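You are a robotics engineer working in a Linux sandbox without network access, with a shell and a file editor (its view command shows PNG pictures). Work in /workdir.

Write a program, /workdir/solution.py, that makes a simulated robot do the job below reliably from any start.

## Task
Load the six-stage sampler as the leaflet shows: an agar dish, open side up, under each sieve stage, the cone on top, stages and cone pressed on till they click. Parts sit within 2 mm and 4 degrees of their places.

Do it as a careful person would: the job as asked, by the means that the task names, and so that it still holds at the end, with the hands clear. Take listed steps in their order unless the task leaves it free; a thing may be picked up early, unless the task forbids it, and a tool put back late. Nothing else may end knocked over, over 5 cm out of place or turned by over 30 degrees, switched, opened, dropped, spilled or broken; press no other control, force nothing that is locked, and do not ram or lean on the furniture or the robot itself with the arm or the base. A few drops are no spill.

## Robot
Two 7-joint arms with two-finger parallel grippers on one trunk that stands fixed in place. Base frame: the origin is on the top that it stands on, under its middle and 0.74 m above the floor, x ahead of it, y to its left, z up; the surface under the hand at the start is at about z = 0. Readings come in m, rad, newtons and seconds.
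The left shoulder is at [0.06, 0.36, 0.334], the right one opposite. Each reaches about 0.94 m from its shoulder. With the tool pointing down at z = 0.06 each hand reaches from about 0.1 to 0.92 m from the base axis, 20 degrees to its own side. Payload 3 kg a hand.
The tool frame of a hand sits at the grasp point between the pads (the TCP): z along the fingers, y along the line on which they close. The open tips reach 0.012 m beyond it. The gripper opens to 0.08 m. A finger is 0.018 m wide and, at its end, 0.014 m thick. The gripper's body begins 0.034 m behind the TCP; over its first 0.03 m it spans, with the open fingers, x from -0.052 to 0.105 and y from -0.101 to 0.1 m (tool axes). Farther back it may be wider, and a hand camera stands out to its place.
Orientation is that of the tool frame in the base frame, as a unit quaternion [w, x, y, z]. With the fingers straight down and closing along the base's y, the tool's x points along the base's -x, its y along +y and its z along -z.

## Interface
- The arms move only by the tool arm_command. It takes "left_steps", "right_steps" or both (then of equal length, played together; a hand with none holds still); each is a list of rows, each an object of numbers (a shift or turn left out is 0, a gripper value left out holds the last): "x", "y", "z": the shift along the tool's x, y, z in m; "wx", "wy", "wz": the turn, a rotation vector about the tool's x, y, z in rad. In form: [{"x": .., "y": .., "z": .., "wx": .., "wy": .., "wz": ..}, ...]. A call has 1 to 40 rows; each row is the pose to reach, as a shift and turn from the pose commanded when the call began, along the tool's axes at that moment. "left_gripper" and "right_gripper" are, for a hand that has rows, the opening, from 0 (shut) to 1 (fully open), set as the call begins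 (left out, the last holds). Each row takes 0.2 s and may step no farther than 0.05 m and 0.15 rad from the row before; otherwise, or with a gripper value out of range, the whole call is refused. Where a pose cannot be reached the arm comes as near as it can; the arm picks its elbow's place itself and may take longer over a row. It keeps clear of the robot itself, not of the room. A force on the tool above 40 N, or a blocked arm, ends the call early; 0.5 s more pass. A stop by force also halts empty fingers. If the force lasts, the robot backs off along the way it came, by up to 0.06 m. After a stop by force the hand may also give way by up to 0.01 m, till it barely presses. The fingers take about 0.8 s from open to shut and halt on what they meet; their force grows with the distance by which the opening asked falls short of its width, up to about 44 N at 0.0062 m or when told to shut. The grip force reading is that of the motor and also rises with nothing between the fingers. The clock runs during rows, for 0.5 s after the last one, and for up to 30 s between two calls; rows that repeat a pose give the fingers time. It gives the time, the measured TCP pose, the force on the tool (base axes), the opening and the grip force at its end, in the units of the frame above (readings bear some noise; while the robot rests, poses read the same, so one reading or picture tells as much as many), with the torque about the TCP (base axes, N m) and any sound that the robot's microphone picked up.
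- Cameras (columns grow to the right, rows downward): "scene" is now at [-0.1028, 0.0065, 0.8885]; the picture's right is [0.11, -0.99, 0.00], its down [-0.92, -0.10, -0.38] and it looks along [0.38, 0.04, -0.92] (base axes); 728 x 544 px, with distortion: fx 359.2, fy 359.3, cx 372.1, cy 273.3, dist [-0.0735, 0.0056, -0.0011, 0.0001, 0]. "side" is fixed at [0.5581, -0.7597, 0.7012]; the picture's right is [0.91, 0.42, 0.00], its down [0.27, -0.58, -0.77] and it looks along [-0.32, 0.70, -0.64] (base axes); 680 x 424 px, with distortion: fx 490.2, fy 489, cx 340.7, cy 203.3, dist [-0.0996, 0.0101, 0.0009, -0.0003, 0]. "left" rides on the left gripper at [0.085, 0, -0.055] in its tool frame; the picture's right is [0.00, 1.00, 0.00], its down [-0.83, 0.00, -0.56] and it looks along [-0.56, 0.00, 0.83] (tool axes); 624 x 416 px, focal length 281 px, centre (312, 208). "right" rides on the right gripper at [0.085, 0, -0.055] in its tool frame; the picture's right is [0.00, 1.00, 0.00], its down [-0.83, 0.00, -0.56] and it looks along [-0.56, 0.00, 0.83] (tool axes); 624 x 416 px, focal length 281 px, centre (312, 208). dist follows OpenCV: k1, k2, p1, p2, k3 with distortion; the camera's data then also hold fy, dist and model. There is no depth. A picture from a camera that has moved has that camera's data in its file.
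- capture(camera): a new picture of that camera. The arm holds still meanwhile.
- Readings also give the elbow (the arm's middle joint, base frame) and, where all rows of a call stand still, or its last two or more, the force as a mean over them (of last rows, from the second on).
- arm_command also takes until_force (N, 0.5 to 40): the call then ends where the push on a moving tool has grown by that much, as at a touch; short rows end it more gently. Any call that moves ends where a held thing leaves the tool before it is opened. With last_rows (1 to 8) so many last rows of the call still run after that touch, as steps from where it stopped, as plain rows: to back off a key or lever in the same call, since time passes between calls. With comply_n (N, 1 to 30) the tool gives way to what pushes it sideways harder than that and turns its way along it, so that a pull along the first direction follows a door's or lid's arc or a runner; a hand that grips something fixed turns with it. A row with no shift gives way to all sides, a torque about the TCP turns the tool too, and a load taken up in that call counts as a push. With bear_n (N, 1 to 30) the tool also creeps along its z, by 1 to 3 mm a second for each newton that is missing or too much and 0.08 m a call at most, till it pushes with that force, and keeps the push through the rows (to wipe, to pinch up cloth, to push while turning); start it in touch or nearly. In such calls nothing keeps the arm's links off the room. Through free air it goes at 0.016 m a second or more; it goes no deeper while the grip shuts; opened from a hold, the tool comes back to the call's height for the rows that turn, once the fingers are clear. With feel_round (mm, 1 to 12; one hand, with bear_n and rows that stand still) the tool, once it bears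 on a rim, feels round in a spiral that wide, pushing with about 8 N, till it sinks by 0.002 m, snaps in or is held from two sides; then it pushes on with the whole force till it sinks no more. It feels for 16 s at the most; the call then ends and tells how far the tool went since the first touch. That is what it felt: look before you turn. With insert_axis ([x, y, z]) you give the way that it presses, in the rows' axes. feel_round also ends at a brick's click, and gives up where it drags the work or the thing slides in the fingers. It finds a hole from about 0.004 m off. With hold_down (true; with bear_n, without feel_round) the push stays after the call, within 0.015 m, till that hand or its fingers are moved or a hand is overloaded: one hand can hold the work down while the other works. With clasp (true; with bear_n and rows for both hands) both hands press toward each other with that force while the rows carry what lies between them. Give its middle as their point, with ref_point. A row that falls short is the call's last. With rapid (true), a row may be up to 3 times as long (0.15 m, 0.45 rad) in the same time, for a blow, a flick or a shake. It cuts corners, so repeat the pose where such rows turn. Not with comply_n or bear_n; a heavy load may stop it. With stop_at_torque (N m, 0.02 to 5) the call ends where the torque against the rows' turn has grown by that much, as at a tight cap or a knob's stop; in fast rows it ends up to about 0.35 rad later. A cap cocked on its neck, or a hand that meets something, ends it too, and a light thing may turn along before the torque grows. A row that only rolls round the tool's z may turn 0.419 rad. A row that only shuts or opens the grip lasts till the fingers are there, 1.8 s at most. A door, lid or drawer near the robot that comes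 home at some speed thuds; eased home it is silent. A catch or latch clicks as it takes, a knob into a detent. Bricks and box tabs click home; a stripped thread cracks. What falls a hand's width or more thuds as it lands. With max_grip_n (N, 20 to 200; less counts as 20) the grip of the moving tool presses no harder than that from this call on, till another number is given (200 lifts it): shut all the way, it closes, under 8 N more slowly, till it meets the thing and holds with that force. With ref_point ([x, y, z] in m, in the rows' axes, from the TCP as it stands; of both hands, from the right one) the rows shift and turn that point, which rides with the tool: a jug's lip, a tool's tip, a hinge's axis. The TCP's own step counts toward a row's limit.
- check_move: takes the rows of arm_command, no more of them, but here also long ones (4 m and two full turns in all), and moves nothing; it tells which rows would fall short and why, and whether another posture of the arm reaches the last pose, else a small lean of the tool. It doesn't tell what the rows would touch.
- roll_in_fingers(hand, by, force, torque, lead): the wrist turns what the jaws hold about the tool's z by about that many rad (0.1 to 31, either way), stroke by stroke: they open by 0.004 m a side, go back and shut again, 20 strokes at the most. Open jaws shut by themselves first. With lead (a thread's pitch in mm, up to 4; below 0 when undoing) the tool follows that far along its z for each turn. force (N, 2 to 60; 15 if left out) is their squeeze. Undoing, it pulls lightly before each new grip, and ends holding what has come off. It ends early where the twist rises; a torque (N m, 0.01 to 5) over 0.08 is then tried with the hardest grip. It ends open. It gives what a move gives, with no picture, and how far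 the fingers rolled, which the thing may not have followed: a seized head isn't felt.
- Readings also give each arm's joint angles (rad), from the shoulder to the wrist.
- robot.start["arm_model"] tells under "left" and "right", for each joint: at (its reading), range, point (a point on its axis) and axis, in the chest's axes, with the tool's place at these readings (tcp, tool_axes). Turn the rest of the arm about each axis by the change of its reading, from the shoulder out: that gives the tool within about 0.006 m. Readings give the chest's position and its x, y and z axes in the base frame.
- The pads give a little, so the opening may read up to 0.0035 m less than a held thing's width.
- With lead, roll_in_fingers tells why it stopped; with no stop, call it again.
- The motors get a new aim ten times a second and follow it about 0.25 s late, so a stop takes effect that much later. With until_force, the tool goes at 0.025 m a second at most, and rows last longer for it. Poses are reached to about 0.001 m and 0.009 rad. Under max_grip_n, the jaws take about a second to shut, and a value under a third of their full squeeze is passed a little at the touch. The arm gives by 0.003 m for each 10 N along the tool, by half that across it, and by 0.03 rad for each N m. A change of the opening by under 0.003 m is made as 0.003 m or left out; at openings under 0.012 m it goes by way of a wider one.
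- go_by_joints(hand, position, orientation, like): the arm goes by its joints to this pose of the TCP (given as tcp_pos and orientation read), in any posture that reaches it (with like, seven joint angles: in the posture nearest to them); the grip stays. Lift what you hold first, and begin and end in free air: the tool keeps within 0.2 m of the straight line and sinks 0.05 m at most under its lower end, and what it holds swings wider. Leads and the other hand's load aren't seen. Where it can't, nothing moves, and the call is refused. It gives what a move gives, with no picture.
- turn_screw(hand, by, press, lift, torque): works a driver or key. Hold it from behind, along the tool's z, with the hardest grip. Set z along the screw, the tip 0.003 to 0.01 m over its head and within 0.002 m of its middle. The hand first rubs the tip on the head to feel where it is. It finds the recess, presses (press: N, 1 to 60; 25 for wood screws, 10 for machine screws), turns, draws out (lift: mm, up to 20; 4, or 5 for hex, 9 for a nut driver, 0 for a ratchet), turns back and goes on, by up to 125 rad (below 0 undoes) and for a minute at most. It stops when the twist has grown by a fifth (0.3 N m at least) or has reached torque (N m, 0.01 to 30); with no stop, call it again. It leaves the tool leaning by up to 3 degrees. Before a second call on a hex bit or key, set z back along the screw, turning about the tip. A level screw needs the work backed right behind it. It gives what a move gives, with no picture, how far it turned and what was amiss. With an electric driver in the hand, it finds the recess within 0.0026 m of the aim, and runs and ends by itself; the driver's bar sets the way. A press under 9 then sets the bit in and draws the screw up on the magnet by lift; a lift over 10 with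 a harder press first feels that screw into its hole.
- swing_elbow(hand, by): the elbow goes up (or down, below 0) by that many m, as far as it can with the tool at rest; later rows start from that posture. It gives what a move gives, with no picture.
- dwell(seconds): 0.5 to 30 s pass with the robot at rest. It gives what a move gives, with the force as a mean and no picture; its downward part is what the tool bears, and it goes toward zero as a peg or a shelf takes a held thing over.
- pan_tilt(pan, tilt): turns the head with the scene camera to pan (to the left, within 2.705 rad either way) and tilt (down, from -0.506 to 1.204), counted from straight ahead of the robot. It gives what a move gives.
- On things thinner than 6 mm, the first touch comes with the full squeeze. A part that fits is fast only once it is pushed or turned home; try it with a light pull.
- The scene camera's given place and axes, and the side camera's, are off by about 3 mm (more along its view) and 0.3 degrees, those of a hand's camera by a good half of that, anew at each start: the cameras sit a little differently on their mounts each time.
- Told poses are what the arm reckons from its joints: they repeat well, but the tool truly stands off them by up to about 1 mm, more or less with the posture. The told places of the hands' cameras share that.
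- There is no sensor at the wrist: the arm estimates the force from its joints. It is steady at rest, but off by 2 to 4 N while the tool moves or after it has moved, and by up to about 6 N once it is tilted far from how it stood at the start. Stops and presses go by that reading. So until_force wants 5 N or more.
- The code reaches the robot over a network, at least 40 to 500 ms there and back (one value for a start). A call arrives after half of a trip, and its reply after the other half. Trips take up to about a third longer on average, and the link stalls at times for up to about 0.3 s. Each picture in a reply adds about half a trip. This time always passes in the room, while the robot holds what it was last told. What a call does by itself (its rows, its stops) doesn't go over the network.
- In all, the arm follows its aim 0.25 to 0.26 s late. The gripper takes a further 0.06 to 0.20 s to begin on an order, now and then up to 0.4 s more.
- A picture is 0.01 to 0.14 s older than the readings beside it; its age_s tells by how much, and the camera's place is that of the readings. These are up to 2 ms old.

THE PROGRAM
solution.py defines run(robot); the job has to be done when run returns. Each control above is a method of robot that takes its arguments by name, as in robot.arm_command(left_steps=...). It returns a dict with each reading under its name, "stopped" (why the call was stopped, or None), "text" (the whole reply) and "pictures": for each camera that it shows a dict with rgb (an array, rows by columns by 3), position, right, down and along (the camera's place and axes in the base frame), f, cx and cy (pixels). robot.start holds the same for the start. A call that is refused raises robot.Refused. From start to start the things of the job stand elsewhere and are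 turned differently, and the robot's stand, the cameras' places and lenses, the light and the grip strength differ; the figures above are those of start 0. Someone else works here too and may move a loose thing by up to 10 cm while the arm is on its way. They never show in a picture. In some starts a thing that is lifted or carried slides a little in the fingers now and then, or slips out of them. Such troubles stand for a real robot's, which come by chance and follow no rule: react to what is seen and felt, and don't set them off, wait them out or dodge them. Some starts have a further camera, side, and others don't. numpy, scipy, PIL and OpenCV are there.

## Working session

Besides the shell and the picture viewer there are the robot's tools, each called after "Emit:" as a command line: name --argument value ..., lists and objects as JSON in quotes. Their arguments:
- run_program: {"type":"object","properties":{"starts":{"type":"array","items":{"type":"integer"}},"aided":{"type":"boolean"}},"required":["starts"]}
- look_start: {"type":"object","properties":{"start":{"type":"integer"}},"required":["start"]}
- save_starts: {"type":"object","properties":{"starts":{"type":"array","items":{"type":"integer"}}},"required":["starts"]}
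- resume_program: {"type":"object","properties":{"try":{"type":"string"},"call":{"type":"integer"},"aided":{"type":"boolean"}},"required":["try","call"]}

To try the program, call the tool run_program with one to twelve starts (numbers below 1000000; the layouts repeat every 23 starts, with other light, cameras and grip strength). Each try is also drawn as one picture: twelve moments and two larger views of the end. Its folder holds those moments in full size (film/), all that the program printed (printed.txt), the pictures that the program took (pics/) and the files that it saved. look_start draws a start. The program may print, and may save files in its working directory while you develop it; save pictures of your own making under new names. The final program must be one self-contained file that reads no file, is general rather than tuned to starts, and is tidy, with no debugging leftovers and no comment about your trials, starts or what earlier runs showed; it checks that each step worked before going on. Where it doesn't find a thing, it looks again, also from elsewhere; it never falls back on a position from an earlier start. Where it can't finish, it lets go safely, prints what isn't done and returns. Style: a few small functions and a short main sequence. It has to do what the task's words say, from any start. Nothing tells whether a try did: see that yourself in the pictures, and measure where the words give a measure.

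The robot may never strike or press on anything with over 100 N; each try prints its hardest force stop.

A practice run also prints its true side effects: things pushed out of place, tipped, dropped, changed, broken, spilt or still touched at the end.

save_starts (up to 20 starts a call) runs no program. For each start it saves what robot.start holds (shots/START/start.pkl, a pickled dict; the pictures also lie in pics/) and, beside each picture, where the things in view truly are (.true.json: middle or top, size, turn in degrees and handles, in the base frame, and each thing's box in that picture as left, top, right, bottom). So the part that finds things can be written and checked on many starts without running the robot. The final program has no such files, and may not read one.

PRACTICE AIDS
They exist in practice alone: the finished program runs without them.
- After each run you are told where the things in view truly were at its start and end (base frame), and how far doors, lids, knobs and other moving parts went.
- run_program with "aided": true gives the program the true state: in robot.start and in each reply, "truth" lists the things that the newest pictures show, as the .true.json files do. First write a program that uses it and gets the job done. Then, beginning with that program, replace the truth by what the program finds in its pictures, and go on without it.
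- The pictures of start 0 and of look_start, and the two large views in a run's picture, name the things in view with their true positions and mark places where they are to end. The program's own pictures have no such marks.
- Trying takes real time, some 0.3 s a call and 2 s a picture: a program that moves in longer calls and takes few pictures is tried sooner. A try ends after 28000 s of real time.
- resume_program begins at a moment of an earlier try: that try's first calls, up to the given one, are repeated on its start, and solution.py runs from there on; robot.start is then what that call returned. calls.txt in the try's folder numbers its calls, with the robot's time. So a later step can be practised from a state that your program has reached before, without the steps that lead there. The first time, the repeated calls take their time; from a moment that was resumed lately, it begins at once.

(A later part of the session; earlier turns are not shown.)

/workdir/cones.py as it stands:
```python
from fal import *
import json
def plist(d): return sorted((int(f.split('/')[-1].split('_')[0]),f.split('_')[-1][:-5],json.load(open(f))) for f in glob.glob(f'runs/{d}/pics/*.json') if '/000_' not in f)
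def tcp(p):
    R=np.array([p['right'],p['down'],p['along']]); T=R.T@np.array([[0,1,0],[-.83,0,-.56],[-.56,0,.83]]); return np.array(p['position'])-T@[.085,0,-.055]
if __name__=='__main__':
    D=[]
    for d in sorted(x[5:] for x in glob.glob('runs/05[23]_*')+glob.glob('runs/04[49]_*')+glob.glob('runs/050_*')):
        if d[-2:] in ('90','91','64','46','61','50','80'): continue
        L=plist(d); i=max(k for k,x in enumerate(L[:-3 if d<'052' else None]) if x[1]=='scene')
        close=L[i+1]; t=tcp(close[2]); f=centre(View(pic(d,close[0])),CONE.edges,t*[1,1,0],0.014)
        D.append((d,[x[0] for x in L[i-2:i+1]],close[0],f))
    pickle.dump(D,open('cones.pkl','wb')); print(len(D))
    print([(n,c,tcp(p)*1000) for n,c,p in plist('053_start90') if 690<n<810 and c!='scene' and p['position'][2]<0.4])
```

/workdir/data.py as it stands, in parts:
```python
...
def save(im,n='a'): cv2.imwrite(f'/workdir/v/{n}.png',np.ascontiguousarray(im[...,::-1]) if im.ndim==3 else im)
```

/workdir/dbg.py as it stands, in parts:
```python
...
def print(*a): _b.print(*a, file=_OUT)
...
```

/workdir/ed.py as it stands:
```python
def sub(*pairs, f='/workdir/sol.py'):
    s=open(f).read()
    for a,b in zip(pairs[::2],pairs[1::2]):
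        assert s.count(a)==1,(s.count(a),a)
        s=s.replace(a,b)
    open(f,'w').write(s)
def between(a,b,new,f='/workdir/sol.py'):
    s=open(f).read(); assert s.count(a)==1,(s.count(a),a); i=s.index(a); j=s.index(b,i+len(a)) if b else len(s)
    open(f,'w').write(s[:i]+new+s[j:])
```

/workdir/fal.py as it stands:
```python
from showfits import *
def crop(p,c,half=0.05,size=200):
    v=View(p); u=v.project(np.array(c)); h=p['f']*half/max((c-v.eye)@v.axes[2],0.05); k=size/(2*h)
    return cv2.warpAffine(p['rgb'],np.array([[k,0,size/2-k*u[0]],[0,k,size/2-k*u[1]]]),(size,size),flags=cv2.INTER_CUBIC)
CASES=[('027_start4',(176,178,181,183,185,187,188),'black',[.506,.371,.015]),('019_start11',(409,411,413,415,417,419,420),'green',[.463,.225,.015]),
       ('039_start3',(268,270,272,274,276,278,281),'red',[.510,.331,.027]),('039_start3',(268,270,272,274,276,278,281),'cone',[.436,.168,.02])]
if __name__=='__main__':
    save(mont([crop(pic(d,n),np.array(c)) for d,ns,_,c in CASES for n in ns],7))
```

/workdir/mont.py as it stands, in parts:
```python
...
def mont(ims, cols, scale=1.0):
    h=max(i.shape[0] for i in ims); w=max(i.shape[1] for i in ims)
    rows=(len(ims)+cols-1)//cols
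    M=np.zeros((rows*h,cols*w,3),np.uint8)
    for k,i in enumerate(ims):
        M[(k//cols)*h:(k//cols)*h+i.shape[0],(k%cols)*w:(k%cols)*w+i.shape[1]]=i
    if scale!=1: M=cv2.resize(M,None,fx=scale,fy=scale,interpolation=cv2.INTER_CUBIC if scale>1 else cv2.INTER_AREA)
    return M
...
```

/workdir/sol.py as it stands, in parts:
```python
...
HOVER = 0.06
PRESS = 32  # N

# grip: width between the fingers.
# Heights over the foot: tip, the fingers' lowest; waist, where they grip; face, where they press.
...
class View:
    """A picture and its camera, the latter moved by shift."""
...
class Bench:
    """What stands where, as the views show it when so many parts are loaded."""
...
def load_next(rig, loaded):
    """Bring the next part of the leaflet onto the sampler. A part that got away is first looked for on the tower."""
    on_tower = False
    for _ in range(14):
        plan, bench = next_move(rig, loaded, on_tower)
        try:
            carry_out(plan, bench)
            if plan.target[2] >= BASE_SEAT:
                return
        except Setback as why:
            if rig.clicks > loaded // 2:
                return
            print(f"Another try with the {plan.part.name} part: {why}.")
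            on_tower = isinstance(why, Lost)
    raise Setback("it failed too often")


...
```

```bash
cd /workdir && cat > t9.py <<'E'
from cones import *
d='060_start115'
L=plist(d); S=[k for k,x in enumerate(L) if x[1]=='scene']
b0=Bench([View(pic(d,x[0])) for x in L[:S[0]+1]],0)
def pose(p):
    R=np.array([p['right'],p['down'],p['along']]); T=R.T@np.array([[0,1,0],[-.83,0,-.56],[-.56,0,.83]])
    return np.r_[tcp(p)*1000,np.arctan2(-T[0,1],T[1,1]),np.arctan2(T[2,0],-T[2,2])]
ims=[]
for a,k in zip(S,S[1:]):
    if L[k][0]<400: continue
    V=[x for x in L[a+1:k+1] if x[2]['position'][2]>0.38]
    b=Bench([View(pic(d,x[0])) for x in V],7,b0.sampler); g=[q for q in b.parts if q.name=='green']
    print(L[k][0],len(V),[(q.foot*1000,round(q.tilt,2),round(float(q.facing),2)) for q in g])
    for x in L[k+1:]:
        if x[2]['position'][2]>0.38: break
        print('     ',x[0],x[1],pose(x[2]))
        im=cv2.resize(pic(d,x[0])['rgb'],None,fx=0.6,fy=0.6,interpolation=cv2.INTER_AREA); cv2.putText(im,str(x[0]),(2,14),0,0.5,(255,0,0),1); ims.append(im)
save(mont(ims,4))
E
python t9.py
```

```text
427 3 [(array([190.57, 143.53,   0.  ]), 0, 0.0)]
      433 left [339.69 498.58  78.42   0.46   0.3 ]
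      442 left [226.06  -4.85 160.08  -1.14   0.3 ]
468 3 [(array([190.55, 143.49,   0.  ]), 0, 0.0)]
      474 left [ 306.12 -227.3    86.09   -1.47    0.3 ]
      492 left [224.73  -4.95 187.64  -1.15   0.3 ]
      497 left [223.74  -4.   187.33  -1.15   0.3 ]
505 3 [(array([190.51, 143.44,   0.  ]), 0, 0.0)]
      511 right [191.64 141.6   76.62   1.31  -0.  ]
526 3 [(array([205.21, 146.71,   0.  ]), 0, 0.0)]
      532 right [205.58 144.91  77.01   1.28  -0.  ]
546 3 [(array([250.26, 119.01,   0.  ]), 3.14, -3.75)]
      552 left [222.3   -4.08 184.73  -1.15  -0.  ]
559 3 [(array([250.2 , 119.39,   0.  ]), 3.14, -2.79)]
572 7 [(array([250.81, 120.76,   0.  ]), 3.14, -2.37)]
      601 right [254.05 119.72  76.49   1.94   0.  ]
618 3 [(array([377.38, 295.79,   0.  ]), 3.14, -4.31)]
631 7 [(array([380.25, 295.17,   0.  ]), 0, 0.0)]
      637 left [379.1  298.84  79.72  -0.04   0.3 ]
644 3 [(array([377.44, 295.87,   0.  ]), 3.14, -1.8)]
657 7 [(array([380.23, 295.2 ,   0.  ]), 0, 0.0)]
      678 left [379.73 295.53  78.64  -1.7    0.29]
698 3 []
711 7 [(array([457.57, 456.76,   0.  ]), 3.14, 0.67)]
      731 left [462.05 458.16  82.54   0.24   0.95]
751 3 []
764 7 [(array([378.71, 295.6 ,   0.  ]), 1.57, 0.88)]
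      784 left [383.14 297.27  87.85   0.86   0.29]
799 3 []
812 7 [(array([451.9 , 533.57,   0.  ]), 3.14, 0.83)]
      832 left [455.06 536.38  82.44   0.42   0.95]
859 3 []
872 7 [(array([378.3 , 375.89,   0.  ]), 1.57, 1.65)]
      892 left [380.62 378.28  87.31   1.7    0.92]
909 3 []
922 7 [(array([380.86, 374.85,   0.  ]), 1.57, 1.65)]
      942 left [382.62 378.76  87.18   1.55   0.91]
960 3 [(array([456.7, 534.3,   0. ]), 0, 0.0)]
      966 left [459.82 535.47  77.85   0.41   0.14]
981 3 []
      987 right [223.79  -3.65 184.31   2.79  -0.01]
994 3 []
1007 7 [(array([416.67, 505.15,   0.  ]), 3.14, 0.54)]
      1027 left [419.91 507.43  83.15   0.39   0.95]
```

View /workdir/v/a.png

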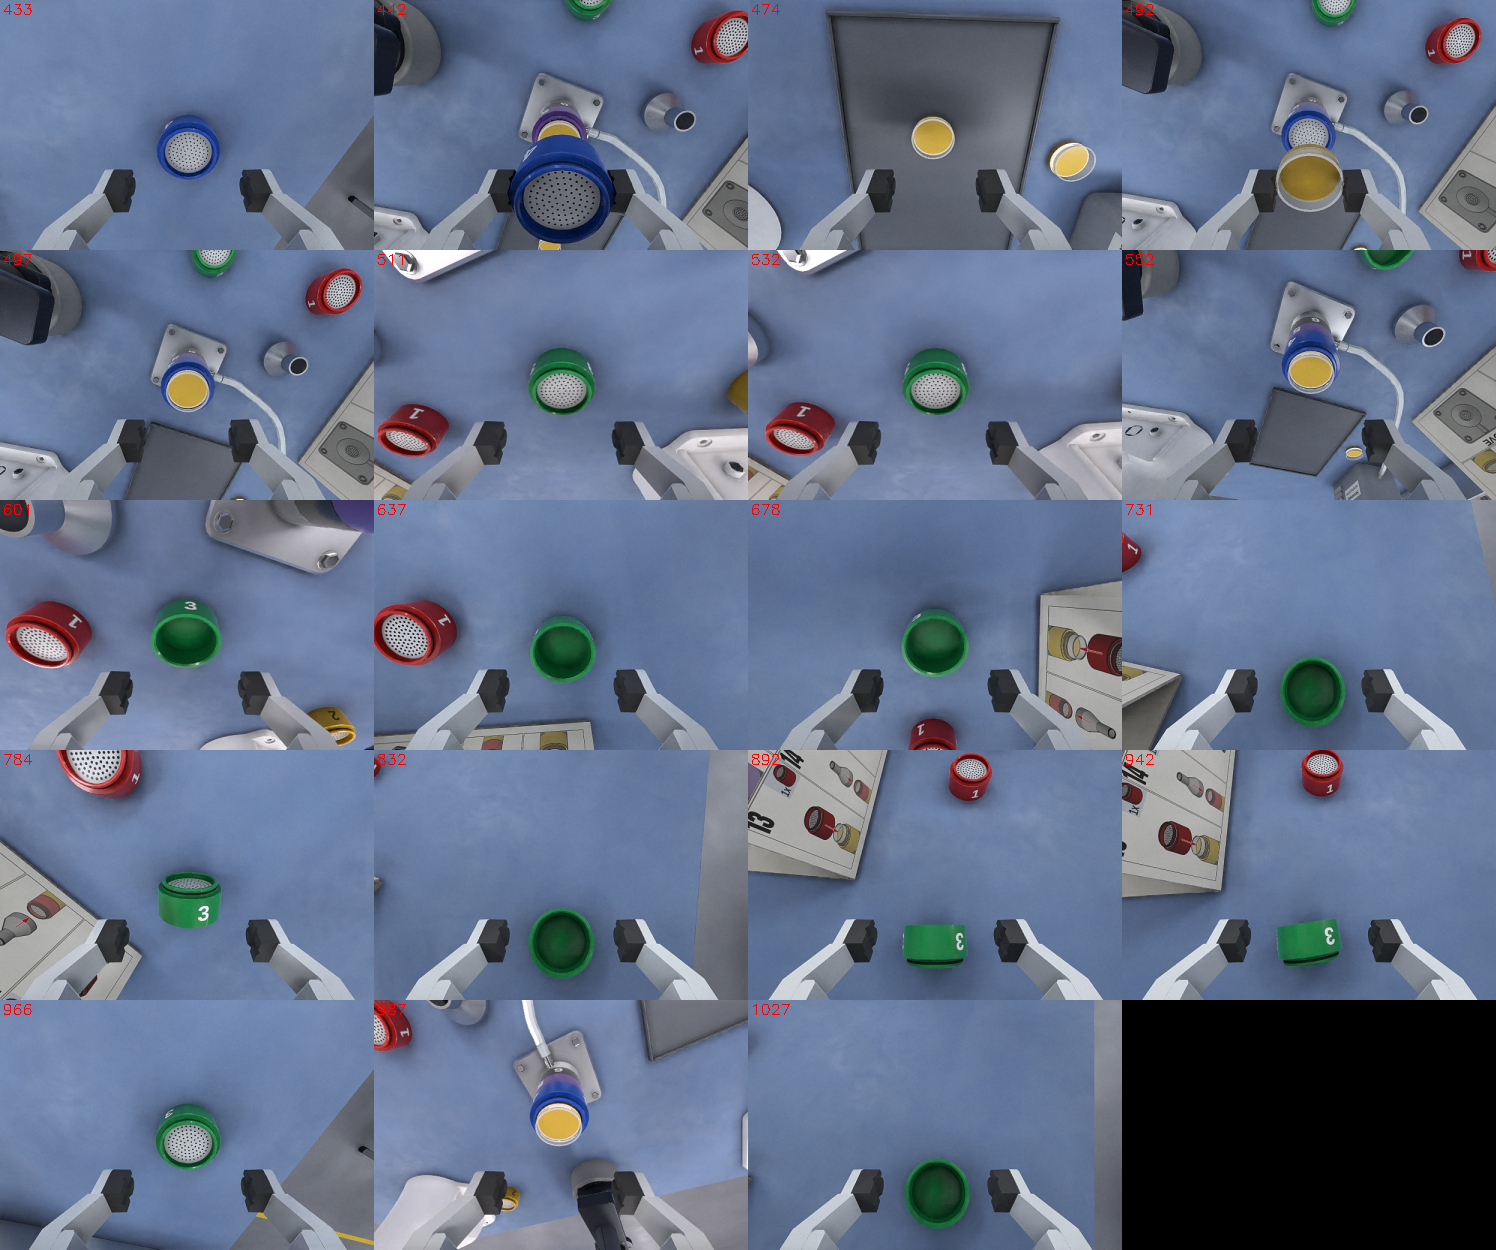

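```bash
cd /workdir && python - <<'E'
from ed import *
sub('''    for _ in range(14):
''','''    for _ in range(MOVES):
''','''PRESS = 32  # N
''','''PRESS = 32  # N
MOVES = 40  # at most for one part, counting those that free it or right it after a fall
''')
E
cp sol.py solution.py; cp sol.py sol_v11.py
```

```text
(no output)
```

Emit:
run_program --starts '[115,127,128,129,130,131,132,133,134,135,136,137]'

```text
start 115: the program ran to its end; ended at 907 s after 646 calls; force stops 0; side effects: none; picture: runs/061_start115/film.png
truly, at the start (base frame, m): small agar dish middle [0.448, -0.236, 0.007], turned 49.0 degrees; small agar dish middle [0.304, -0.222, 0.011], turned 42.0 degrees; small agar dish middle [0.353, -0.066, 0.007], turned 83.0 degrees; small agar dish middle [0.282, -0.089, 0.007], turned 124.0 degrees; small agar dish middle [0.419, -0.134, 0.007], turned 15.0 degrees; small agar dish middle [0.166, -0.45, 0.007], turned -10.0 degrees; sieve stage middle [0.387, 0.303, 0.015], turned -7.0 degrees; sieve stage middle [0.191, 0.393, 0.015], turned -44.0 degrees; sieve stage middle [0.291, 0.393, 0.015], turned -162.0 degrees; sieve stage middle [0.192, 0.147, 0.015], turned -74.0 degrees; sieve stage middle [0.007, 0.207, 0.015], turned 27.0 degrees; sieve stage middle [0.361, 0.169, 0.015], turned -158.0 degrees; inlet cone middle [0.351, 0.065, 0.026], turned -91.0 degrees; leaflet middle [0.584, 0.122, 0.133], turned -88.0 degrees
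truly, at the end (base frame, m): small agar dish middle [0.223, -0.003, 0.137], turned -20.0 degrees; small agar dish middle [0.224, -0.002, 0.113], turned 104.0 degrees; small agar dish middle [0.223, -0.002, 0.065], turned 51.0 degrees; small agar dish middle [0.223, -0.003, 0.041], turned 159.0 degrees; small agar dish middle [0.224, -0.003, 0.089], turned 74.0 degrees; small agar dish middle [0.224, -0.002, 0.161], turned 108.0 degrees; sieve stage middle [0.224, -0.003, 0.049], turned -37.0 degrees; sieve stage middle [0.224, -0.003, 0.073], turned -123.0 degrees; sieve stage middle [0.224, -0.003, 0.097], turned 124.0 degrees; sieve stage middle [0.224, -0.003, 0.121], turned -83.0 degrees; sieve stage middle [0.224, -0.003, 0.145], turned 32.0 degrees; sieve stage middle [0.224, -0.003, 0.169], turned -137.0 degrees; inlet cone middle [0.224, -0.003, 0.205], turned -81.0 degrees; dish tray middle [0.312, -0.252, 0.005], turned -86.0 degrees
Another try with the dish part: the fingers did not close on it.
The sampler is loaded.

start 127: the program ran to its end; ended at 880 s after 599 calls; force stops 0; side effects: none; picture: runs/061_start127/film.png
truly, at the start (base frame, m): small agar dish middle [0.495, -0.326, 0.007], turned -169.0 degrees; small agar dish middle [0.422, -0.043, 0.007], turned 136.0 degrees; small agar dish middle [0.246, -0.159, 0.007], turned -91.0 degrees; small agar dish middle [0.235, -0.097, 0.007], turned -84.0 degrees; small agar dish middle [0.517, -0.2, 0.007], turned -35.0 degrees; small agar dish middle [0.301, -0.464, 0.007], turned 171.0 degrees; sieve stage middle [0.269, 0.459, 0.015], turned -51.0 degrees; sieve stage middle [0.355, 0.161, 0.015], turned -31.0 degrees; sieve stage middle [0.404, 0.406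, 0.015], turned 153.0 degrees; sieve stage middle [0.487, 0.292, 0.015], turned -8.0 degrees; sieve stage middle [0.183, 0.266, 0.015], turned -177.0 degrees; sieve stage middle [0.421, 0.045, 0.015], turned 115.0 degrees; inlet cone middle [0.44, 0.127, 0.026], turned -88.0 degrees; leaflet middle [0.672, 0.133, 0.133], turned -89.0 degrees; dish tray middle [0.367, -0.248, 0.005], turned -91.0 degrees
truly, at the end (base frame, m): small agar dish middle [0.302, 0.008, 0.137], turned -46.0 degrees; small agar dish middle [0.302, 0.007, 0.065], turned -171.0 degrees; small agar dish middle [0.302, 0.007, 0.089], turned -145.0 degrees; small agar dish middle [0.301, 0.008, 0.041], turned -53.0 degrees; small agar dish middle [0.302, 0.007, 0.113], turned 36.0 degrees; small agar dish middle [0.302, 0.007, 0.162], turned -109.0 degrees; sieve stage middle [0.301, 0.008, 0.049], turned -123.0 degrees; sieve stage middle [0.301, 0.008, 0.073], turned 9.0 degrees; sieve stage middle [0.301, 0.008, 0.097], turned 99.0 degrees; sieve stage middle [0.301, 0.008, 0.121], turned -54.0 degrees; sieve stage middle [0.301, 0.008, 0.146], turned 166.0 degrees; sieve stage middle [0.301, 0.008, 0.17], turned -164.0 degrees; inlet cone middle [0.301, 0.008, 0.205], turned -112.0 degrees; dish tray middle [0.367, -0.248, 0.005], turned -91.0 degrees
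The sampler is loaded.

start 128: the program ran to its end; ended at 788 s after 587 calls; force stops 0; side effects: none; picture: runs/061_start128/film.png
truly, at the start (base frame, m): small agar dish middle [0.149, 0.03, 0.007], turned -168.0 degrees; small agar dish middle [0.476, -0.139, 0.007], turned 141.0 degrees; small agar dish middle [0.339, -0.31, 0.007], turned -73.0 degrees; small agar dish middle [0.239, 0.031, 0.007], turned -154.0 degrees; small agar dish middle [0.325, -0.081, 0.011], turned 56.0 degrees; small agar dish middle [0.154, -0.17, 0.007], turned 70.0 degrees; sieve stage middle [0.481, 0.287, 0.015], turned -10.0 degrees; sieve stage middle [0.49, 0.468, 0.015], turned 161.0 degrees; sieve stage middle [0.201, 0.279, 0.015], turned -61.0 degrees; sieve stage middle [0.275, 0.362, 0.015], turned -167.0 degrees; sieve stage middle [0.152, 0.526, 0.015], turned -125.0 degrees; sieve stage middle [0.222, 0.178, 0.015], turned -70.0 degrees; inlet cone middle [0.535, -0.07, 0.026], turned -13.0 degrees; leaflet middle [0.676, 0.37, 0.133], turned -91.0 degrees; dish tray middle [0.356, -0.079, 0.005], turned -97.0 degrees
truly, at the end (base frame, m): small agar dish middle [0.316, 0.181, 0.065], turned -172.0 degrees; small agar dish middle [0.316, 0.182, 0.113], turned -83.0 degrees; small agar dish middle [0.316, 0.181, 0.161], turned -19.0 degrees; small agar dish middle [0.317, 0.181, 0.041], turned -171.0 degrees; small agar dish middle [0.316, 0.181, 0.089], turned 15.0 degrees; small agar dish middle [0.316, 0.182, 0.137], turned 115.0 degrees; sieve stage middle [0.316, 0.182, 0.049], turned -35.0 degrees; sieve stage middle [0.316, 0.182, 0.073], turned 112.0 degrees; sieve stage middle [0.316, 0.182, 0.097], turned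 -108.0 degrees; sieve stage middle [0.316, 0.182, 0.121], turned 83.0 degrees; sieve stage middle [0.316, 0.182, 0.145], turned 139.0 degrees; sieve stage middle [0.316, 0.182, 0.17], turned -9.0 degrees; inlet cone middle [0.316, 0.182, 0.205], turned -83.0 degrees
Another try with the green part: it is not where it was looked for.
The sampler is loaded.

start 129: the program ran to its end; ended at 884 s after 677 calls; force stops 0; side effects: none; picture: runs/061_start129/film.png
truly, at the start (base frame, m): small agar dish middle [0.329, -0.265, 0.007], turned 67.0 degrees; small agar dish middle [0.411, -0.283, 0.007], turned -37.0 degrees; small agar dish middle [0.149, 0.053, 0.007], turned 16.0 degrees; small agar dish middle [0.373, 0.085, 0.007], turned -36.0 degrees; small agar dish middle [0.488, -0.053, 0.007], turned -122.0 degrees; small agar dish middle [0.111, -0.198, 0.007], turned 131.0 degrees; sieve stage middle [0.417, 0.372, 0.015], turned 46.0 degrees; sieve stage middle [0.324, 0.405, 0.015], turned -146.0 degrees; sieve stage middle [0.406, 0.583, 0.015], turned 43.0 degrees; sieve stage middle [0.439, 0.456, 0.015], turned -178.0 degrees; sieve stage middle [0.172, 0.298, 0.015], turned 88.0 degrees; sieve stage middle [0.232, 0.573, 0.015], turned 77.0 degrees; inlet cone middle [0.463, 0.267, 0.026], turned -47.0 degrees; leaflet middle [0.634, 0.359, 0.133], turned -91.0 degrees
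truly, at the end (base frame, m): small agar dish middle [0.281, 0.166, 0.137], turned 45.0 degrees; small agar dish middle [0.281, 0.165, 0.161], turned 18.0 degrees; small agar dish middle [0.28, 0.166, 0.065], turned -27.0 degrees; small agar dish middle [0.28, 0.166, 0.041], turned 8.0 degrees; small agar dish middle [0.281, 0.166, 0.089], turned -38.0 degrees; small agar dish middle [0.281, 0.166, 0.113], turned 127.0 degrees; sieve stage middle [0.281, 0.165, 0.049], turned 60.0 degrees; sieve stage middle [0.281, 0.165, 0.073], turned 129.0 degrees; sieve stage middle [0.281, 0.165, 0.097], turned -31.0 degrees; sieve stage middle [0.281, 0.165, 0.121], turned 126.0 degrees; sieve stage middle [0.281, 0.165, 0.145], turned 86.0 degrees; sieve stage middle [0.281, 0.165, 0.17], turned -13.0 degrees; inlet cone middle [0.281, 0.165, 0.205], turned -75.0 degrees; leaflet middle [0.634, 0.359, 0.133], turned -91.0 degrees
Another try with the dish part: it is not where it was looked for.
The sampler is loaded.

start 130: the program ran to its end; ended at 1003 s after 762 calls; force stops 0; side effects: none; picture: runs/061_start130/film.png
truly, at the start (base frame, m): small agar dish middle [0.193, -0.19, 0.007], turned 162.0 degrees; small agar dish middle [0.502, -0.055, 0.007], turned -54.0 degrees; small agar dish middle [0.577, 0.005, 0.007], turned -172.0 degrees; small agar dish middle [0.4, -0.037, 0.011], turned -7.0 degrees; small agar dish middle [0.396, -0.323, 0.007], turned -158.0 degrees; small agar dish middle [0.486, -0.213, 0.007], turned -40.0 degrees; sieve stage middle [0.359, 0.36, 0.015], turned -16.0 degrees; sieve stage middle [0.19, 0.014, 0.015], turned 146.0 degrees; sieve stage middle [0.232, 0.323, 0.015], turned -146.0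 degrees; sieve stage middle [0.32, 0.223, 0.015], turned -174.0 degrees; sieve stage middle [0.294, 0.447, 0.015], turned -123.0 degrees; sieve stage middle [0.35, 0.051, 0.015], turned 151.0 degrees; inlet cone middle [0.119, 0.135, 0.026], turned -31.0 degrees; leaflet middle [0.602, 0.277, 0.133], turned -85.0 degrees; dish tray middle [0.358, -0.146, 0.005], turned -86.0 degrees
truly, at the end (base frame, m): small agar dish middle [0.27, 0.104, 0.089], turned -172.0 degrees; small agar dish middle [0.27, 0.104, 0.065], turned -32.0 degrees; small agar dish middle [0.27, 0.103, 0.113], turned -76.0 degrees; small agar dish middle [0.27, 0.103, 0.041], turned 0.0 degrees; small agar dish middle [0.27, 0.104, 0.161], turned 96.0 degrees; small agar dish middle [0.27, 0.103, 0.137], turned 84.0 degrees; sieve stage middle [0.27, 0.103, 0.049], turned -58.0 degrees; sieve stage middle [0.27, 0.103, 0.073], turned 140.0 degrees; sieve stage middle [0.27, 0.103, 0.097], turned -168.0 degrees; sieve stage middle [0.27, 0.103, 0.121], turned 120.0 degrees; sieve stage middle [0.27, 0.103, 0.145], turned 166.0 degrees; sieve stage middle [0.27, 0.103, 0.17], turned 164.0 degrees; inlet cone middle [0.27, 0.103, 0.205], turned -6.0 degrees
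Another try with the dish part: the right arm did not arrive (stopped in row 15 (right hand): the held thing left the tool; the commanded pose is now the measured one).
Another try with the dish part: it is not where it was looked for.
Another try with the dish part: it is not where it was looked for.
Another try with the dish part: it is not where it was looked for.
Another try with the dish part: it is not where it was looked for.
Another try with the dish part: it is not where it was looked for.
The sampler is loaded.

start 131: the program ran to its end; ended at 881 s after 621 calls; force stops 0; side effects: none; picture: runs/061_start131/film.png
truly, at the start (base frame, m): small agar dish middle [0.136, -0.058, 0.007], turned 30.0 degrees; small agar dish middle [0.188, 0.148, 0.007], turned 10.0 degrees; small agar dish middle [0.347, 0.132, 0.007], turned -46.0 degrees; small agar dish middle [0.449, -0.141, 0.007], turned 107.0 degrees; small agar dish middle [0.569, 0.097, 0.007], turned 149.0 degrees; small agar dish middle [0.172, 0.06, 0.007], turned -16.0 degrees; sieve stage middle [0.443, 0.564, 0.015], turned 122.0 degrees; sieve stage middle [0.171, 0.259, 0.015], turned 70.0 degrees; sieve stage middle [0.151, 0.553, 0.015], turned -128.0 degrees; sieve stage middle [0.343, 0.514, 0.015], turned 136.0 degrees; sieve stage middle [0.309, 0.332, 0.015], turned 26.0 degrees; sieve stage middle [0.456, 0.349, 0.015], turned -71.0 degrees; inlet cone middle [0.439, 0.242, 0.026], turned -172.0 degrees; leaflet middle [0.641, 0.397, 0.133], turned -92.0 degrees; dish tray middle [0.333, -0.053, 0.005], turned -96.0 degrees
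truly, at the end (base frame, m): small agar dish middle [0.291, 0.207, 0.065], turned 2.0 degrees; small agar dish middle [0.291, 0.208, 0.041], turned -6.0 degrees; small agar dish middle [0.291, 0.208, 0.161], turned -113.0 degrees; small agar dish middle [0.291, 0.208, 0.113], turned 175.0 degrees; small agar dish middle [0.291, 0.208, 0.089], turned -23.0 degrees; sieve stage middle [0.291, 0.208, 0.049], turned 61.0 degrees; sieve stage middle [0.291, 0.208, 0.073], turned 135.0 degrees; sieve stage middle [0.291, 0.208, 0.097], turned 134.0 degrees; sieve stage middle [0.291, 0.208, 0.121], turned 75.0 degrees; sieve stage middle [0.291, 0.208, 0.145], turned -26.0 degrees; sieve stage middle [0.291, 0.208, 0.169], turned -137.0 degrees; inlet cone middle [0.291, 0.208, 0.205], turned 172.0 degrees; leaflet middle [0.641, 0.397, 0.133], turned -92.0 degrees
Another try with the purple part: the hand met something on its way down.
The sampler is loaded.

start 132: the program ran to its end; ended at 796 s after 640 calls; force stops 0; side effects: none; picture: runs/061_start132/film.png
truly, at the start (base frame, m): small agar dish middle [0.397, -0.149, 0.011], turned 176.0 degrees; small agar dish middle [0.202, -0.088, 0.007], turned -52.0 degrees; small agar dish middle [0.476, -0.12, 0.007], turned -73.0 degrees; small agar dish middle [0.409, 0.244, 0.007], turned -160.0 degrees; small agar dish middle [0.136, 0.052, 0.007], turned -121.0 degrees; small agar dish middle [0.291, -0.107, 0.011], turned 111.0 degrees; sieve stage middle [0.382, 0.318, 0.015], turned -72.0 degrees; sieve stage middle [0.318, 0.599, 0.015], turned -76.0 degrees; sieve stage middle [0.3, 0.479, 0.015], turned -7.0 degrees; sieve stage middle [0.171, 0.281, 0.015], turned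 -4.0 degrees; sieve stage middle [0.333, 0.395, 0.015], turned -170.0 degrees; inlet cone middle [0.398, 0.123, 0.026], turned 114.0 degrees; leaflet middle [0.593, 0.369, 0.133], turned -90.0 degrees; dish tray middle [0.355, -0.072, 0.005], turned -88.0 degrees
truly, at the end (base frame, m): small agar dish middle [0.255, 0.183, 0.137], turned 154.0 degrees; small agar dish middle [0.255, 0.182, 0.089], turned -27.0 degrees; small agar dish middle [0.256, 0.182, 0.161], turned 55.0 degrees; small agar dish middle [0.254, 0.182, 0.041], turned -90.0 degrees; small agar dish middle [0.255, 0.182, 0.065], turned -131.0 degrees; small agar dish middle [0.256, 0.183, 0.113], turned 176.0 degrees; sieve stage middle [0.255, 0.182, 0.049], turned 170.0 degrees; sieve stage middle [0.255, 0.182, 0.073], turned -107.0 degrees; sieve stage middle [0.255, 0.182, 0.097], turned 115.0 degrees; sieve stage middle [0.255, 0.182, 0.121], turned -144.0 degrees; sieve stage middle [0.255, 0.182, 0.145], turned -28.0 degrees; sieve stage middle [0.255, 0.182, 0.17], turned 141.0 degrees; inlet cone middle [0.255, 0.182, 0.205], turned 106.0 degrees; leaflet middle [0.593, 0.369, 0.133], turned -90.0 degrees
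Another try with the blue part: it is not where it was looked for.
The sampler is loaded.

start 133: the program ran to its end; ended at 818 s after 584 calls; force stops 0; side effects: none; picture: runs/061_start133/film.png
truly, at the start (base frame, m): small agar dish middle [0.427, 0.097, 0.007], turned 161.0 degrees; small agar dish middle [0.247, -0.097, 0.011], turned 163.0 degrees; small agar dish middle [0.337, -0.438, 0.007], turned -86.0 degrees; small agar dish middle [0.6, -0.046, 0.007], turned -161.0 degrees; small agar dish middle [0.283, -0.257, 0.011], turned 46.0 degrees; small agar dish middle [0.446, -0.042, 0.007], turned -138.0 degrees; sieve stage middle [0.103, 0.207, 0.015], turned 64.0 degrees; sieve stage middle [0.257, 0.19, 0.015], turned 60.0 degrees; sieve stage middle [0.372, 0.44, 0.015], turned -137.0 degrees; sieve stage middle [0.328, 0.334, 0.015], turned 46.0 degrees; sieve stage middle [0.158, 0.063, 0.015], turned -72.0 degrees; sieve stage middle [0.42, 0.305, 0.015], turned -99.0 degrees; inlet cone middle [0.363, 0.21, 0.026], turned -119.0 degrees; leaflet middle [0.634, 0.233, 0.133], turned -88.0 degrees
truly, at the end (base frame, m): small agar dish middle [0.282, 0.049, 0.089], turned 106.0 degrees; small agar dish middle [0.282, 0.048, 0.065], turned 159.0 degrees; small agar dish middle [0.283, 0.048, 0.161], turned -9.0 degrees; small agar dish middle [0.282, 0.048, 0.137], turned -156.0 degrees; small agar dish middle [0.283, 0.048, 0.113], turned 107.0 degrees; small agar dish middle [0.281, 0.048, 0.041], turned -142.0 degrees; sieve stage middle [0.282, 0.048, 0.049], turned 99.0 degrees; sieve stage middle [0.282, 0.048, 0.073], turned 60.0 degrees; sieve stage middle [0.282, 0.048, 0.097], turned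 155.0 degrees; sieve stage middle [0.282, 0.048, 0.121], turned 48.0 degrees; sieve stage middle [0.282, 0.048, 0.145], turned -3.0 degrees; sieve stage middle [0.282, 0.048, 0.169], turned -163.0 degrees; inlet cone middle [0.282, 0.048, 0.205], turned -147.0 degrees
Another try with the dish part: it is not where it was looked for.
The sampler is loaded.

start 134: the program ran to its end; ended at 824 s after 621 calls; force stops 0; side effects: none; picture: runs/061_start134/film.png
truly, at the start (base frame, m): small agar dish middle [0.285, -0.272, 0.011], turned -101.0 degrees; small agar dish middle [0.351, -0.19, 0.011], turned -65.0 degrees; small agar dish middle [0.329, -0.38, 0.011], turned 179.0 degrees; small agar dish middle [0.476, -0.189, 0.007], turned -152.0 degrees; small agar dish middle [0.455, 0.017, 0.007], turned 157.0 degrees; small agar dish middle [0.142, -0.156, 0.007], turned 173.0 degrees; sieve stage middle [0.425, 0.386, 0.015], turned -150.0 degrees; sieve stage middle [0.441, 0.155, 0.015], turned 130.0 degrees; sieve stage middle [0.333, 0.226, 0.015], turned 51.0 degrees; sieve stage middle [0.293, 0.096, 0.015], turned 105.0 degrees; sieve stage middle [0.145, 0.061, 0.015], turned -85.0 degrees; sieve stage middle [0.243, 0.289, 0.015], turned -47.0 degrees; inlet cone middle [0.086, 0.196, 0.026], turned -169.0 degrees; leaflet middle [0.602, 0.121, 0.133], turned -93.0 degrees; dish tray middle [0.315, -0.289, 0.005], turned -95.0 degrees
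truly, at the end (base frame, m): small agar dish middle [0.255, -0.013, 0.113], turned -37.0 degrees; small agar dish middle [0.255, -0.012, 0.089], turned -39.0 degrees; small agar dish middle [0.255, -0.012, 0.161], turned -161.0 degrees; small agar dish middle [0.255, -0.011, 0.137], turned -113.0 degrees; small agar dish middle [0.255, -0.013, 0.065], turned 110.0 degrees; small agar dish middle [0.254, -0.012, 0.041], turned -142.0 degrees; sieve stage middle [0.255, -0.012, 0.049], turned 161.0 degrees; sieve stage middle [0.255, -0.012, 0.073], turned 97.0 degrees; sieve stage middle [0.255, -0.012, 0.097], turned 6.0 degrees; sieve stage middle [0.255, -0.012, 0.121], turned 59.0 degrees; sieve stage middle [0.255, -0.012, 0.145], turned -26.0 degrees; sieve stage middle [0.255, -0.012, 0.169], turned -88.0 degrees; inlet cone middle [0.255, -0.012, 0.204], turned -150.0 degrees; dish tray middle [0.315, -0.289, 0.005], turned -95.0 degrees
Another try with the yellow part: it is not where it was looked for.
The sampler is loaded.

start 135: the program ran to its end; ended at 780 s after 600 calls; force stops 0; side effects: none; picture: runs/061_start135/film.png
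truly, at the start (base frame, m): small agar dish middle [0.165, 0.161, 0.007], turned -157.0 degrees; small agar dish middle [0.322, 0.007, 0.011], turned 6.0 degrees; small agar dish middle [0.477, -0.049, 0.007], turned 116.0 degrees; small agar dish middle [0.155, 0.03, 0.007], turned 124.0 degrees; small agar dish middle [0.309, -0.155, 0.011], turned -114.0 degrees; small agar dish middle [0.241, 0.126, 0.007], turned -64.0 degrees; sieve stage middle [0.405, 0.435, 0.015], turned 77.0 degrees; sieve stage middle [0.364, 0.537, 0.015], turned 57.0 degrees; sieve stage middle [0.501, 0.523, 0.015], turned 85.0 degrees; sieve stage middle [0.196, 0.66, 0.015], turned 147.0 degrees; sieve stage middle [0.202, 0.506, 0.015], turned -117.0 degrees; sieve stage middle [0.39, 0.14, 0.015], turned 37.0 degrees; inlet cone middle [0.352, 0.309, 0.026], turned -27.0 degrees; dish tray middle [0.333, -0.052, 0.005], turned -95.0 degrees; leaflet middle [0.654, 0.304, 0.133], turned -94.0 degrees
truly, at the end (base frame, m): small agar dish middle [0.285, 0.208, 0.065], turned -168.0 degrees; small agar dish middle [0.284, 0.208, 0.089], turned 80.0 degrees; small agar dish middle [0.284, 0.207, 0.137], turned -153.0 degrees; small agar dish middle [0.283, 0.208, 0.113], turned 125.0 degrees; small agar dish middle [0.284, 0.208, 0.161], turned -136.0 degrees; small agar dish middle [0.284, 0.208, 0.041], turned -116.0 degrees; sieve stage middle [0.284, 0.208, 0.049], turned 31.0 degrees; sieve stage middle [0.284, 0.208, 0.073], turned -8.0 degrees; sieve stage middle [0.284, 0.208, 0.097], turned 30.0 degrees; sieve stage middle [0.284, 0.208, 0.121], turned 47.0 degrees; sieve stage middle [0.284, 0.208, 0.145], turned 163.0 degrees; sieve stage middle [0.284, 0.208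, 0.169], turned 97.0 degrees; inlet cone middle [0.284, 0.208, 0.205], turned -59.0 degrees
The sampler is loaded.

start 136: the program ran to its end; ended at 1025 s after 627 calls; force stops 0; side effects: none; picture: runs/061_start136/film.png
truly, at the start (base frame, m): small agar dish middle [0.43, -0.005, 0.011], turned 161.0 degrees; small agar dish middle [0.127, -0.188, 0.007], turned -64.0 degrees; small agar dish middle [0.411, -0.105, 0.011], turned 9.0 degrees; small agar dish middle [0.504, 0.029, 0.007], turned -16.0 degrees; small agar dish middle [0.107, 0.015, 0.007], turned 63.0 degrees; small agar dish middle [0.463, -0.216, 0.011], turned -35.0 degrees; sieve stage middle [0.354, 0.284, 0.015], turned 162.0 degrees; sieve stage middle [0.452, 0.191, 0.015], turned -135.0 degrees; sieve stage middle [0.33, 0.448, 0.015], turned 3.0 degrees; sieve stage middle [0.256, 0.398, 0.015], turned -156.0 degrees; sieve stage middle [0.252, 0.6, 0.015], turned -132.0 degrees; sieve stage middle [0.262, 0.263, 0.015], turned -126.0 degrees; inlet cone middle [0.454, 0.302, 0.026], turned 73.0 degrees; dish tray middle [0.388, -0.119, 0.005], turned -84.0 degrees; leaflet middle [0.629, 0.331, 0.133], turned -80.0 degrees
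truly, at the end (base frame, m): small agar dish middle [0.294, 0.128, 0.041], turned -130.0 degrees; small agar dish middle [0.293, 0.128, 0.137], turned -25.0 degrees; small agar dish middle [0.293, 0.128, 0.113], turned -23.0 degrees; small agar dish middle [0.292, 0.128, 0.089], turned 16.0 degrees; small agar dish middle [0.294, 0.129, 0.065], turned 131.0 degrees; small agar dish middle [0.293, 0.129, 0.161], turned 10.0 degrees; sieve stage middle [0.293, 0.128, 0.049], turned 161.0 degrees; sieve stage middle [0.293, 0.128, 0.073], turned -114.0 degrees; sieve stage middle [0.293, 0.128, 0.097], turned -96.0 degrees; sieve stage middle [0.293, 0.128, 0.121], turned 144.0 degrees; sieve stage middle [0.293, 0.128, 0.145], turned 131.0 degrees; sieve stage middle [0.293, 0.128, 0.17], turned -134.0 degrees; inlet cone middle [0.293, 0.128, 0.205], turned 36.0 degrees; leaflet middle [0.629, 0.331, 0.133], turned -80.0 degrees
Another try with the blue part: the left arm did not arrive (stopped in row 8 (left hand): the held thing left the tool; the commanded pose is now the measured one).
Another try with the blue part: it is not where it was looked for.
The sampler is loaded.

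start 137: the program ran to its end; ended at 778 s after 595 calls; force stops 0; side effects: none; picture: runs/061_start137/film.png
truly, at the start (base frame, m): small agar dish middle [0.311, -0.048, 0.007], turned 123.0 degrees; small agar dish middle [0.25, -0.433, 0.007], turned 133.0 degrees; small agar dish middle [0.503, -0.081, 0.007], turned 89.0 degrees; small agar dish middle [0.377, 0.078, 0.007], turned -172.0 degrees; small agar dish middle [0.06, -0.084, 0.007], turned 117.0 degrees; small agar dish middle [0.312, -0.159, 0.011], turned -81.0 degrees; sieve stage middle [0.283, 0.115, 0.015], turned 19.0 degrees; sieve stage middle [0.215, 0.376, 0.015], turned 82.0 degrees; sieve stage middle [0.327, 0.203, 0.015], turned -172.0 degrees; sieve stage middle [0.37, 0.299, 0.015], turned -119.0 degrees; sieve stage middle [0.089, 0.119, 0.015], turned -160.0 degrees; sieve stage middle [0.22, 0.288, 0.015], turned -34.0 degrees; inlet cone middle [0.06, 0.224, 0.026], turned 30.0 degrees; leaflet middle [0.544, 0.188, 0.133], turned -84.0 degrees
truly, at the end (base frame, m): small agar dish middle [0.186, 0.022, 0.041], turned 52.0 degrees; small agar dish middle [0.186, 0.021, 0.161], turned -135.0 degrees; small agar dish middle [0.187, 0.021, 0.137], turned -136.0 degrees; small agar dish middle [0.186, 0.022, 0.089], turned -147.0 degrees; small agar dish middle [0.186, 0.021, 0.065], turned 102.0 degrees; small agar dish middle [0.186, 0.022, 0.113], turned -13.0 degrees; sieve stage middle [0.186, 0.021, 0.049], turned 0.0 degrees; sieve stage middle [0.186, 0.021, 0.073], turned -28.0 degrees; sieve stage middle [0.186, 0.022, 0.097], turned 157.0 degrees; sieve stage middle [0.186, 0.022, 0.121], turned -177.0 degrees; sieve stage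 middle [0.186, 0.022, 0.145], turned -148.0 degrees; sieve stage middle [0.186, 0.022, 0.169], turned -99.0 degrees; inlet cone middle [0.186, 0.022, 0.204], turned 49.0 degrees
Another try with the dish part: the hand met something on its way down.
The sampler is loaded.
```

```bash
cd /workdir && cat > story.py <<'E'
from cones import *
d,name,lo,hi,loaded=sys.argv[1],sys.argv[2],*map(int,sys.argv[3:6])
L=plist(d); S=[k for k,x in enumerate(L) if x[1]=='scene']
def pose(p):
    R=np.array([p['right'],p['down'],p['along']]); T=R.T@np.array([[0,1,0],[-.83,0,-.56],[-.56,0,.83]])
    return np.r_[(tcp(p)*1000).round(),np.arctan2(-T[0,1],T[1,1]),np.arctan2(T[2,0],-T[2,2])]
if loaded>=0: b0=Bench([View(pic(d,x[0])) for x in L[:S[0]+1]],0)
ims=[]
for a,k in zip(S,S[1:]):
    if not lo<=L[k][0]<=hi: continue
    V=[x for x in L[a+1:k+1] if x[2]['position'][2]>0.38]; g=[]
    if loaded>=0: g=[q for q in Bench([View(pic(d,x[0])) for x in V],loaded,b0.sampler).parts if q.name==name]
    print(L[k][0],len(V),*[f'{(q.foot*1000).round()} {q.tilt:.1f} {q.facing:.1f};' for q in g],end=' ')
    for i,x in enumerate(L[k+1:]):
        if x[2]['position'][2]>0.38: break
        print('|',x[0],*((x[1],pose(x[2])) if i==0 else ()),end=' ')
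        if loaded>=0: im=cv2.resize(pic(d,x[0])['rgb'],None,fx=0.6,fy=0.6,interpolation=cv2.INTER_AREA); cv2.putText(im,str(x[0]),(2,14),0,0.5,(255,0,0),1); ims.append(im)
    print()
if ims: save(mont(ims,4))
E
python story.py 061_start130 dish 0 999 -1
```

```text
56 3 
96 3 | 104 left [404.   -39.    86.    -0.86   0.71] | 122 | 128 
137 3 | 144 left [361.   362.    80.     0.     0.29] | 154 
190 3 | 196 right [498.   -59.    80.     0.75   0.15] | 209 | 214 
223 3 | 229 right [193.    21.    79.     1.24   0.29] | 242 
274 3 | 280 left [ 195.   -191.     80.     -1.33   -0.01] | 289 | 297 
306 3 | 312 left [234.   325.    79.    -0.51   0.72] | 321 
347 3 | 353 left [580.     5.    81.    -2.55   0.6 ] | 362 | 368 
376 3 | 382 left [321.   226.    79.     0.27   0.3 ] | 395 
425 3 | 431 left [ 488.   -214.     84.     -3.03    0.6 ] | 443 | 448 
456 3 | 462 left [294.   446.    79.     0.36   0.3 ] | 470 
496 3 | 502 right [ 396.   -322.     81.      1.16    0.3 ] 
519 3 | 525 left [271.   103.   235.    -0.88  -0.01] 
532 3 | 538 right [415.    28.    78.     2.03  -0.  ] 
545 3 | 551 left [415.    26.    82.    -1.2    0.29] 
558 3 
571 7 | 591 right [415.    29.    76.    -0.97   0.14] 
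612 3 | 618 left [419.   220.    81.    -0.37   0.15] 
625 3 | 631 right [418.   222.    79.     1.02  -0.01] 
638 3 
651 7 | 671 right [415.   219.    81.     2.37   0.95] 
687 3 | 693 left [380.   396.    81.     0.12   0.3 ] | 707 | 712 
720 3 | 726 left [351.    53.    79.    -1.11   0.6 ] | 737 
766 3 | 772 right [119.   139.   109.     0.7    0.14] | 784 
```

```bash
cd /workdir && python story.py 061_start130 dish 530 690 10; cat > t9.py <<'E'
from cones import *
d='061_start130'
ims=[crop(pic(d,n),np.array(c),0.05,200) for c,ns in (([.415,.028,.007],(538,551,591)),([.418,.221,.007],(618,631,671)),([.38,.396,.007],(693,))) for n in ns]
ims.append(crop(pic(d,712),np.array([.27,.103,.16]),0.05,200))
for e in sorted(x[5:] for x in glob.glob('runs/061_*')):
    L=plist(e); k=[k for k,x in enumerate(L) if x[1]=='scene']
    t=tcp(L[-1][2]); im=crop(pic(e,L[k[-1]][0]),np.r_[t[:2],0.1],0.08,200); cv2.putText(im,e[9:],(2,14),0,0.5,(0,255,0),1); ims.append(im)
save(mont(ims,7))
E
python t9.py; ls runs/061_start130/film
```

```text
532 3 [414.  31.   0.] 0.0 0.0; | 538 right [415.    28.    78.     2.03  -0.  ] 
545 3 [414.  31.   0.] 0.0 0.0; | 551 left [415.    26.    82.    -1.2    0.29] 
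558 3 [414.  31.   0.] 0.0 0.0; 
571 7 [415.  31.   0.] 0.0 0.0; | 591 right [415.    29.    76.    -0.97   0.14] 
612 3 [419. 221.   0.] 0.0 0.0; | 618 left [419.   220.    81.    -0.37   0.15] 
625 3 [418. 221.   0.] 0.0 0.0; | 631 right [418.   222.    79.     1.02  -0.01] 
638 3 [419. 221.   0.] 0.0 0.0; 
651 7 [420. 220.   0.] 0.0 0.0; | 671 right [415.   219.    81.     2.37   0.95] 
687 3 [379. 398.   0.] 0.0 0.0; | 693 left [380.   396.    81.     0.12   0.3 ] | 707 | 712 
00_0s.png
01_54s.png
02_109s.png
03_169s.png
04_241s.png
05_345s.png
06_498s.png
07_594s.png
08_671s.png
09_758s.png
10_887s.png
11_1003s.png
```

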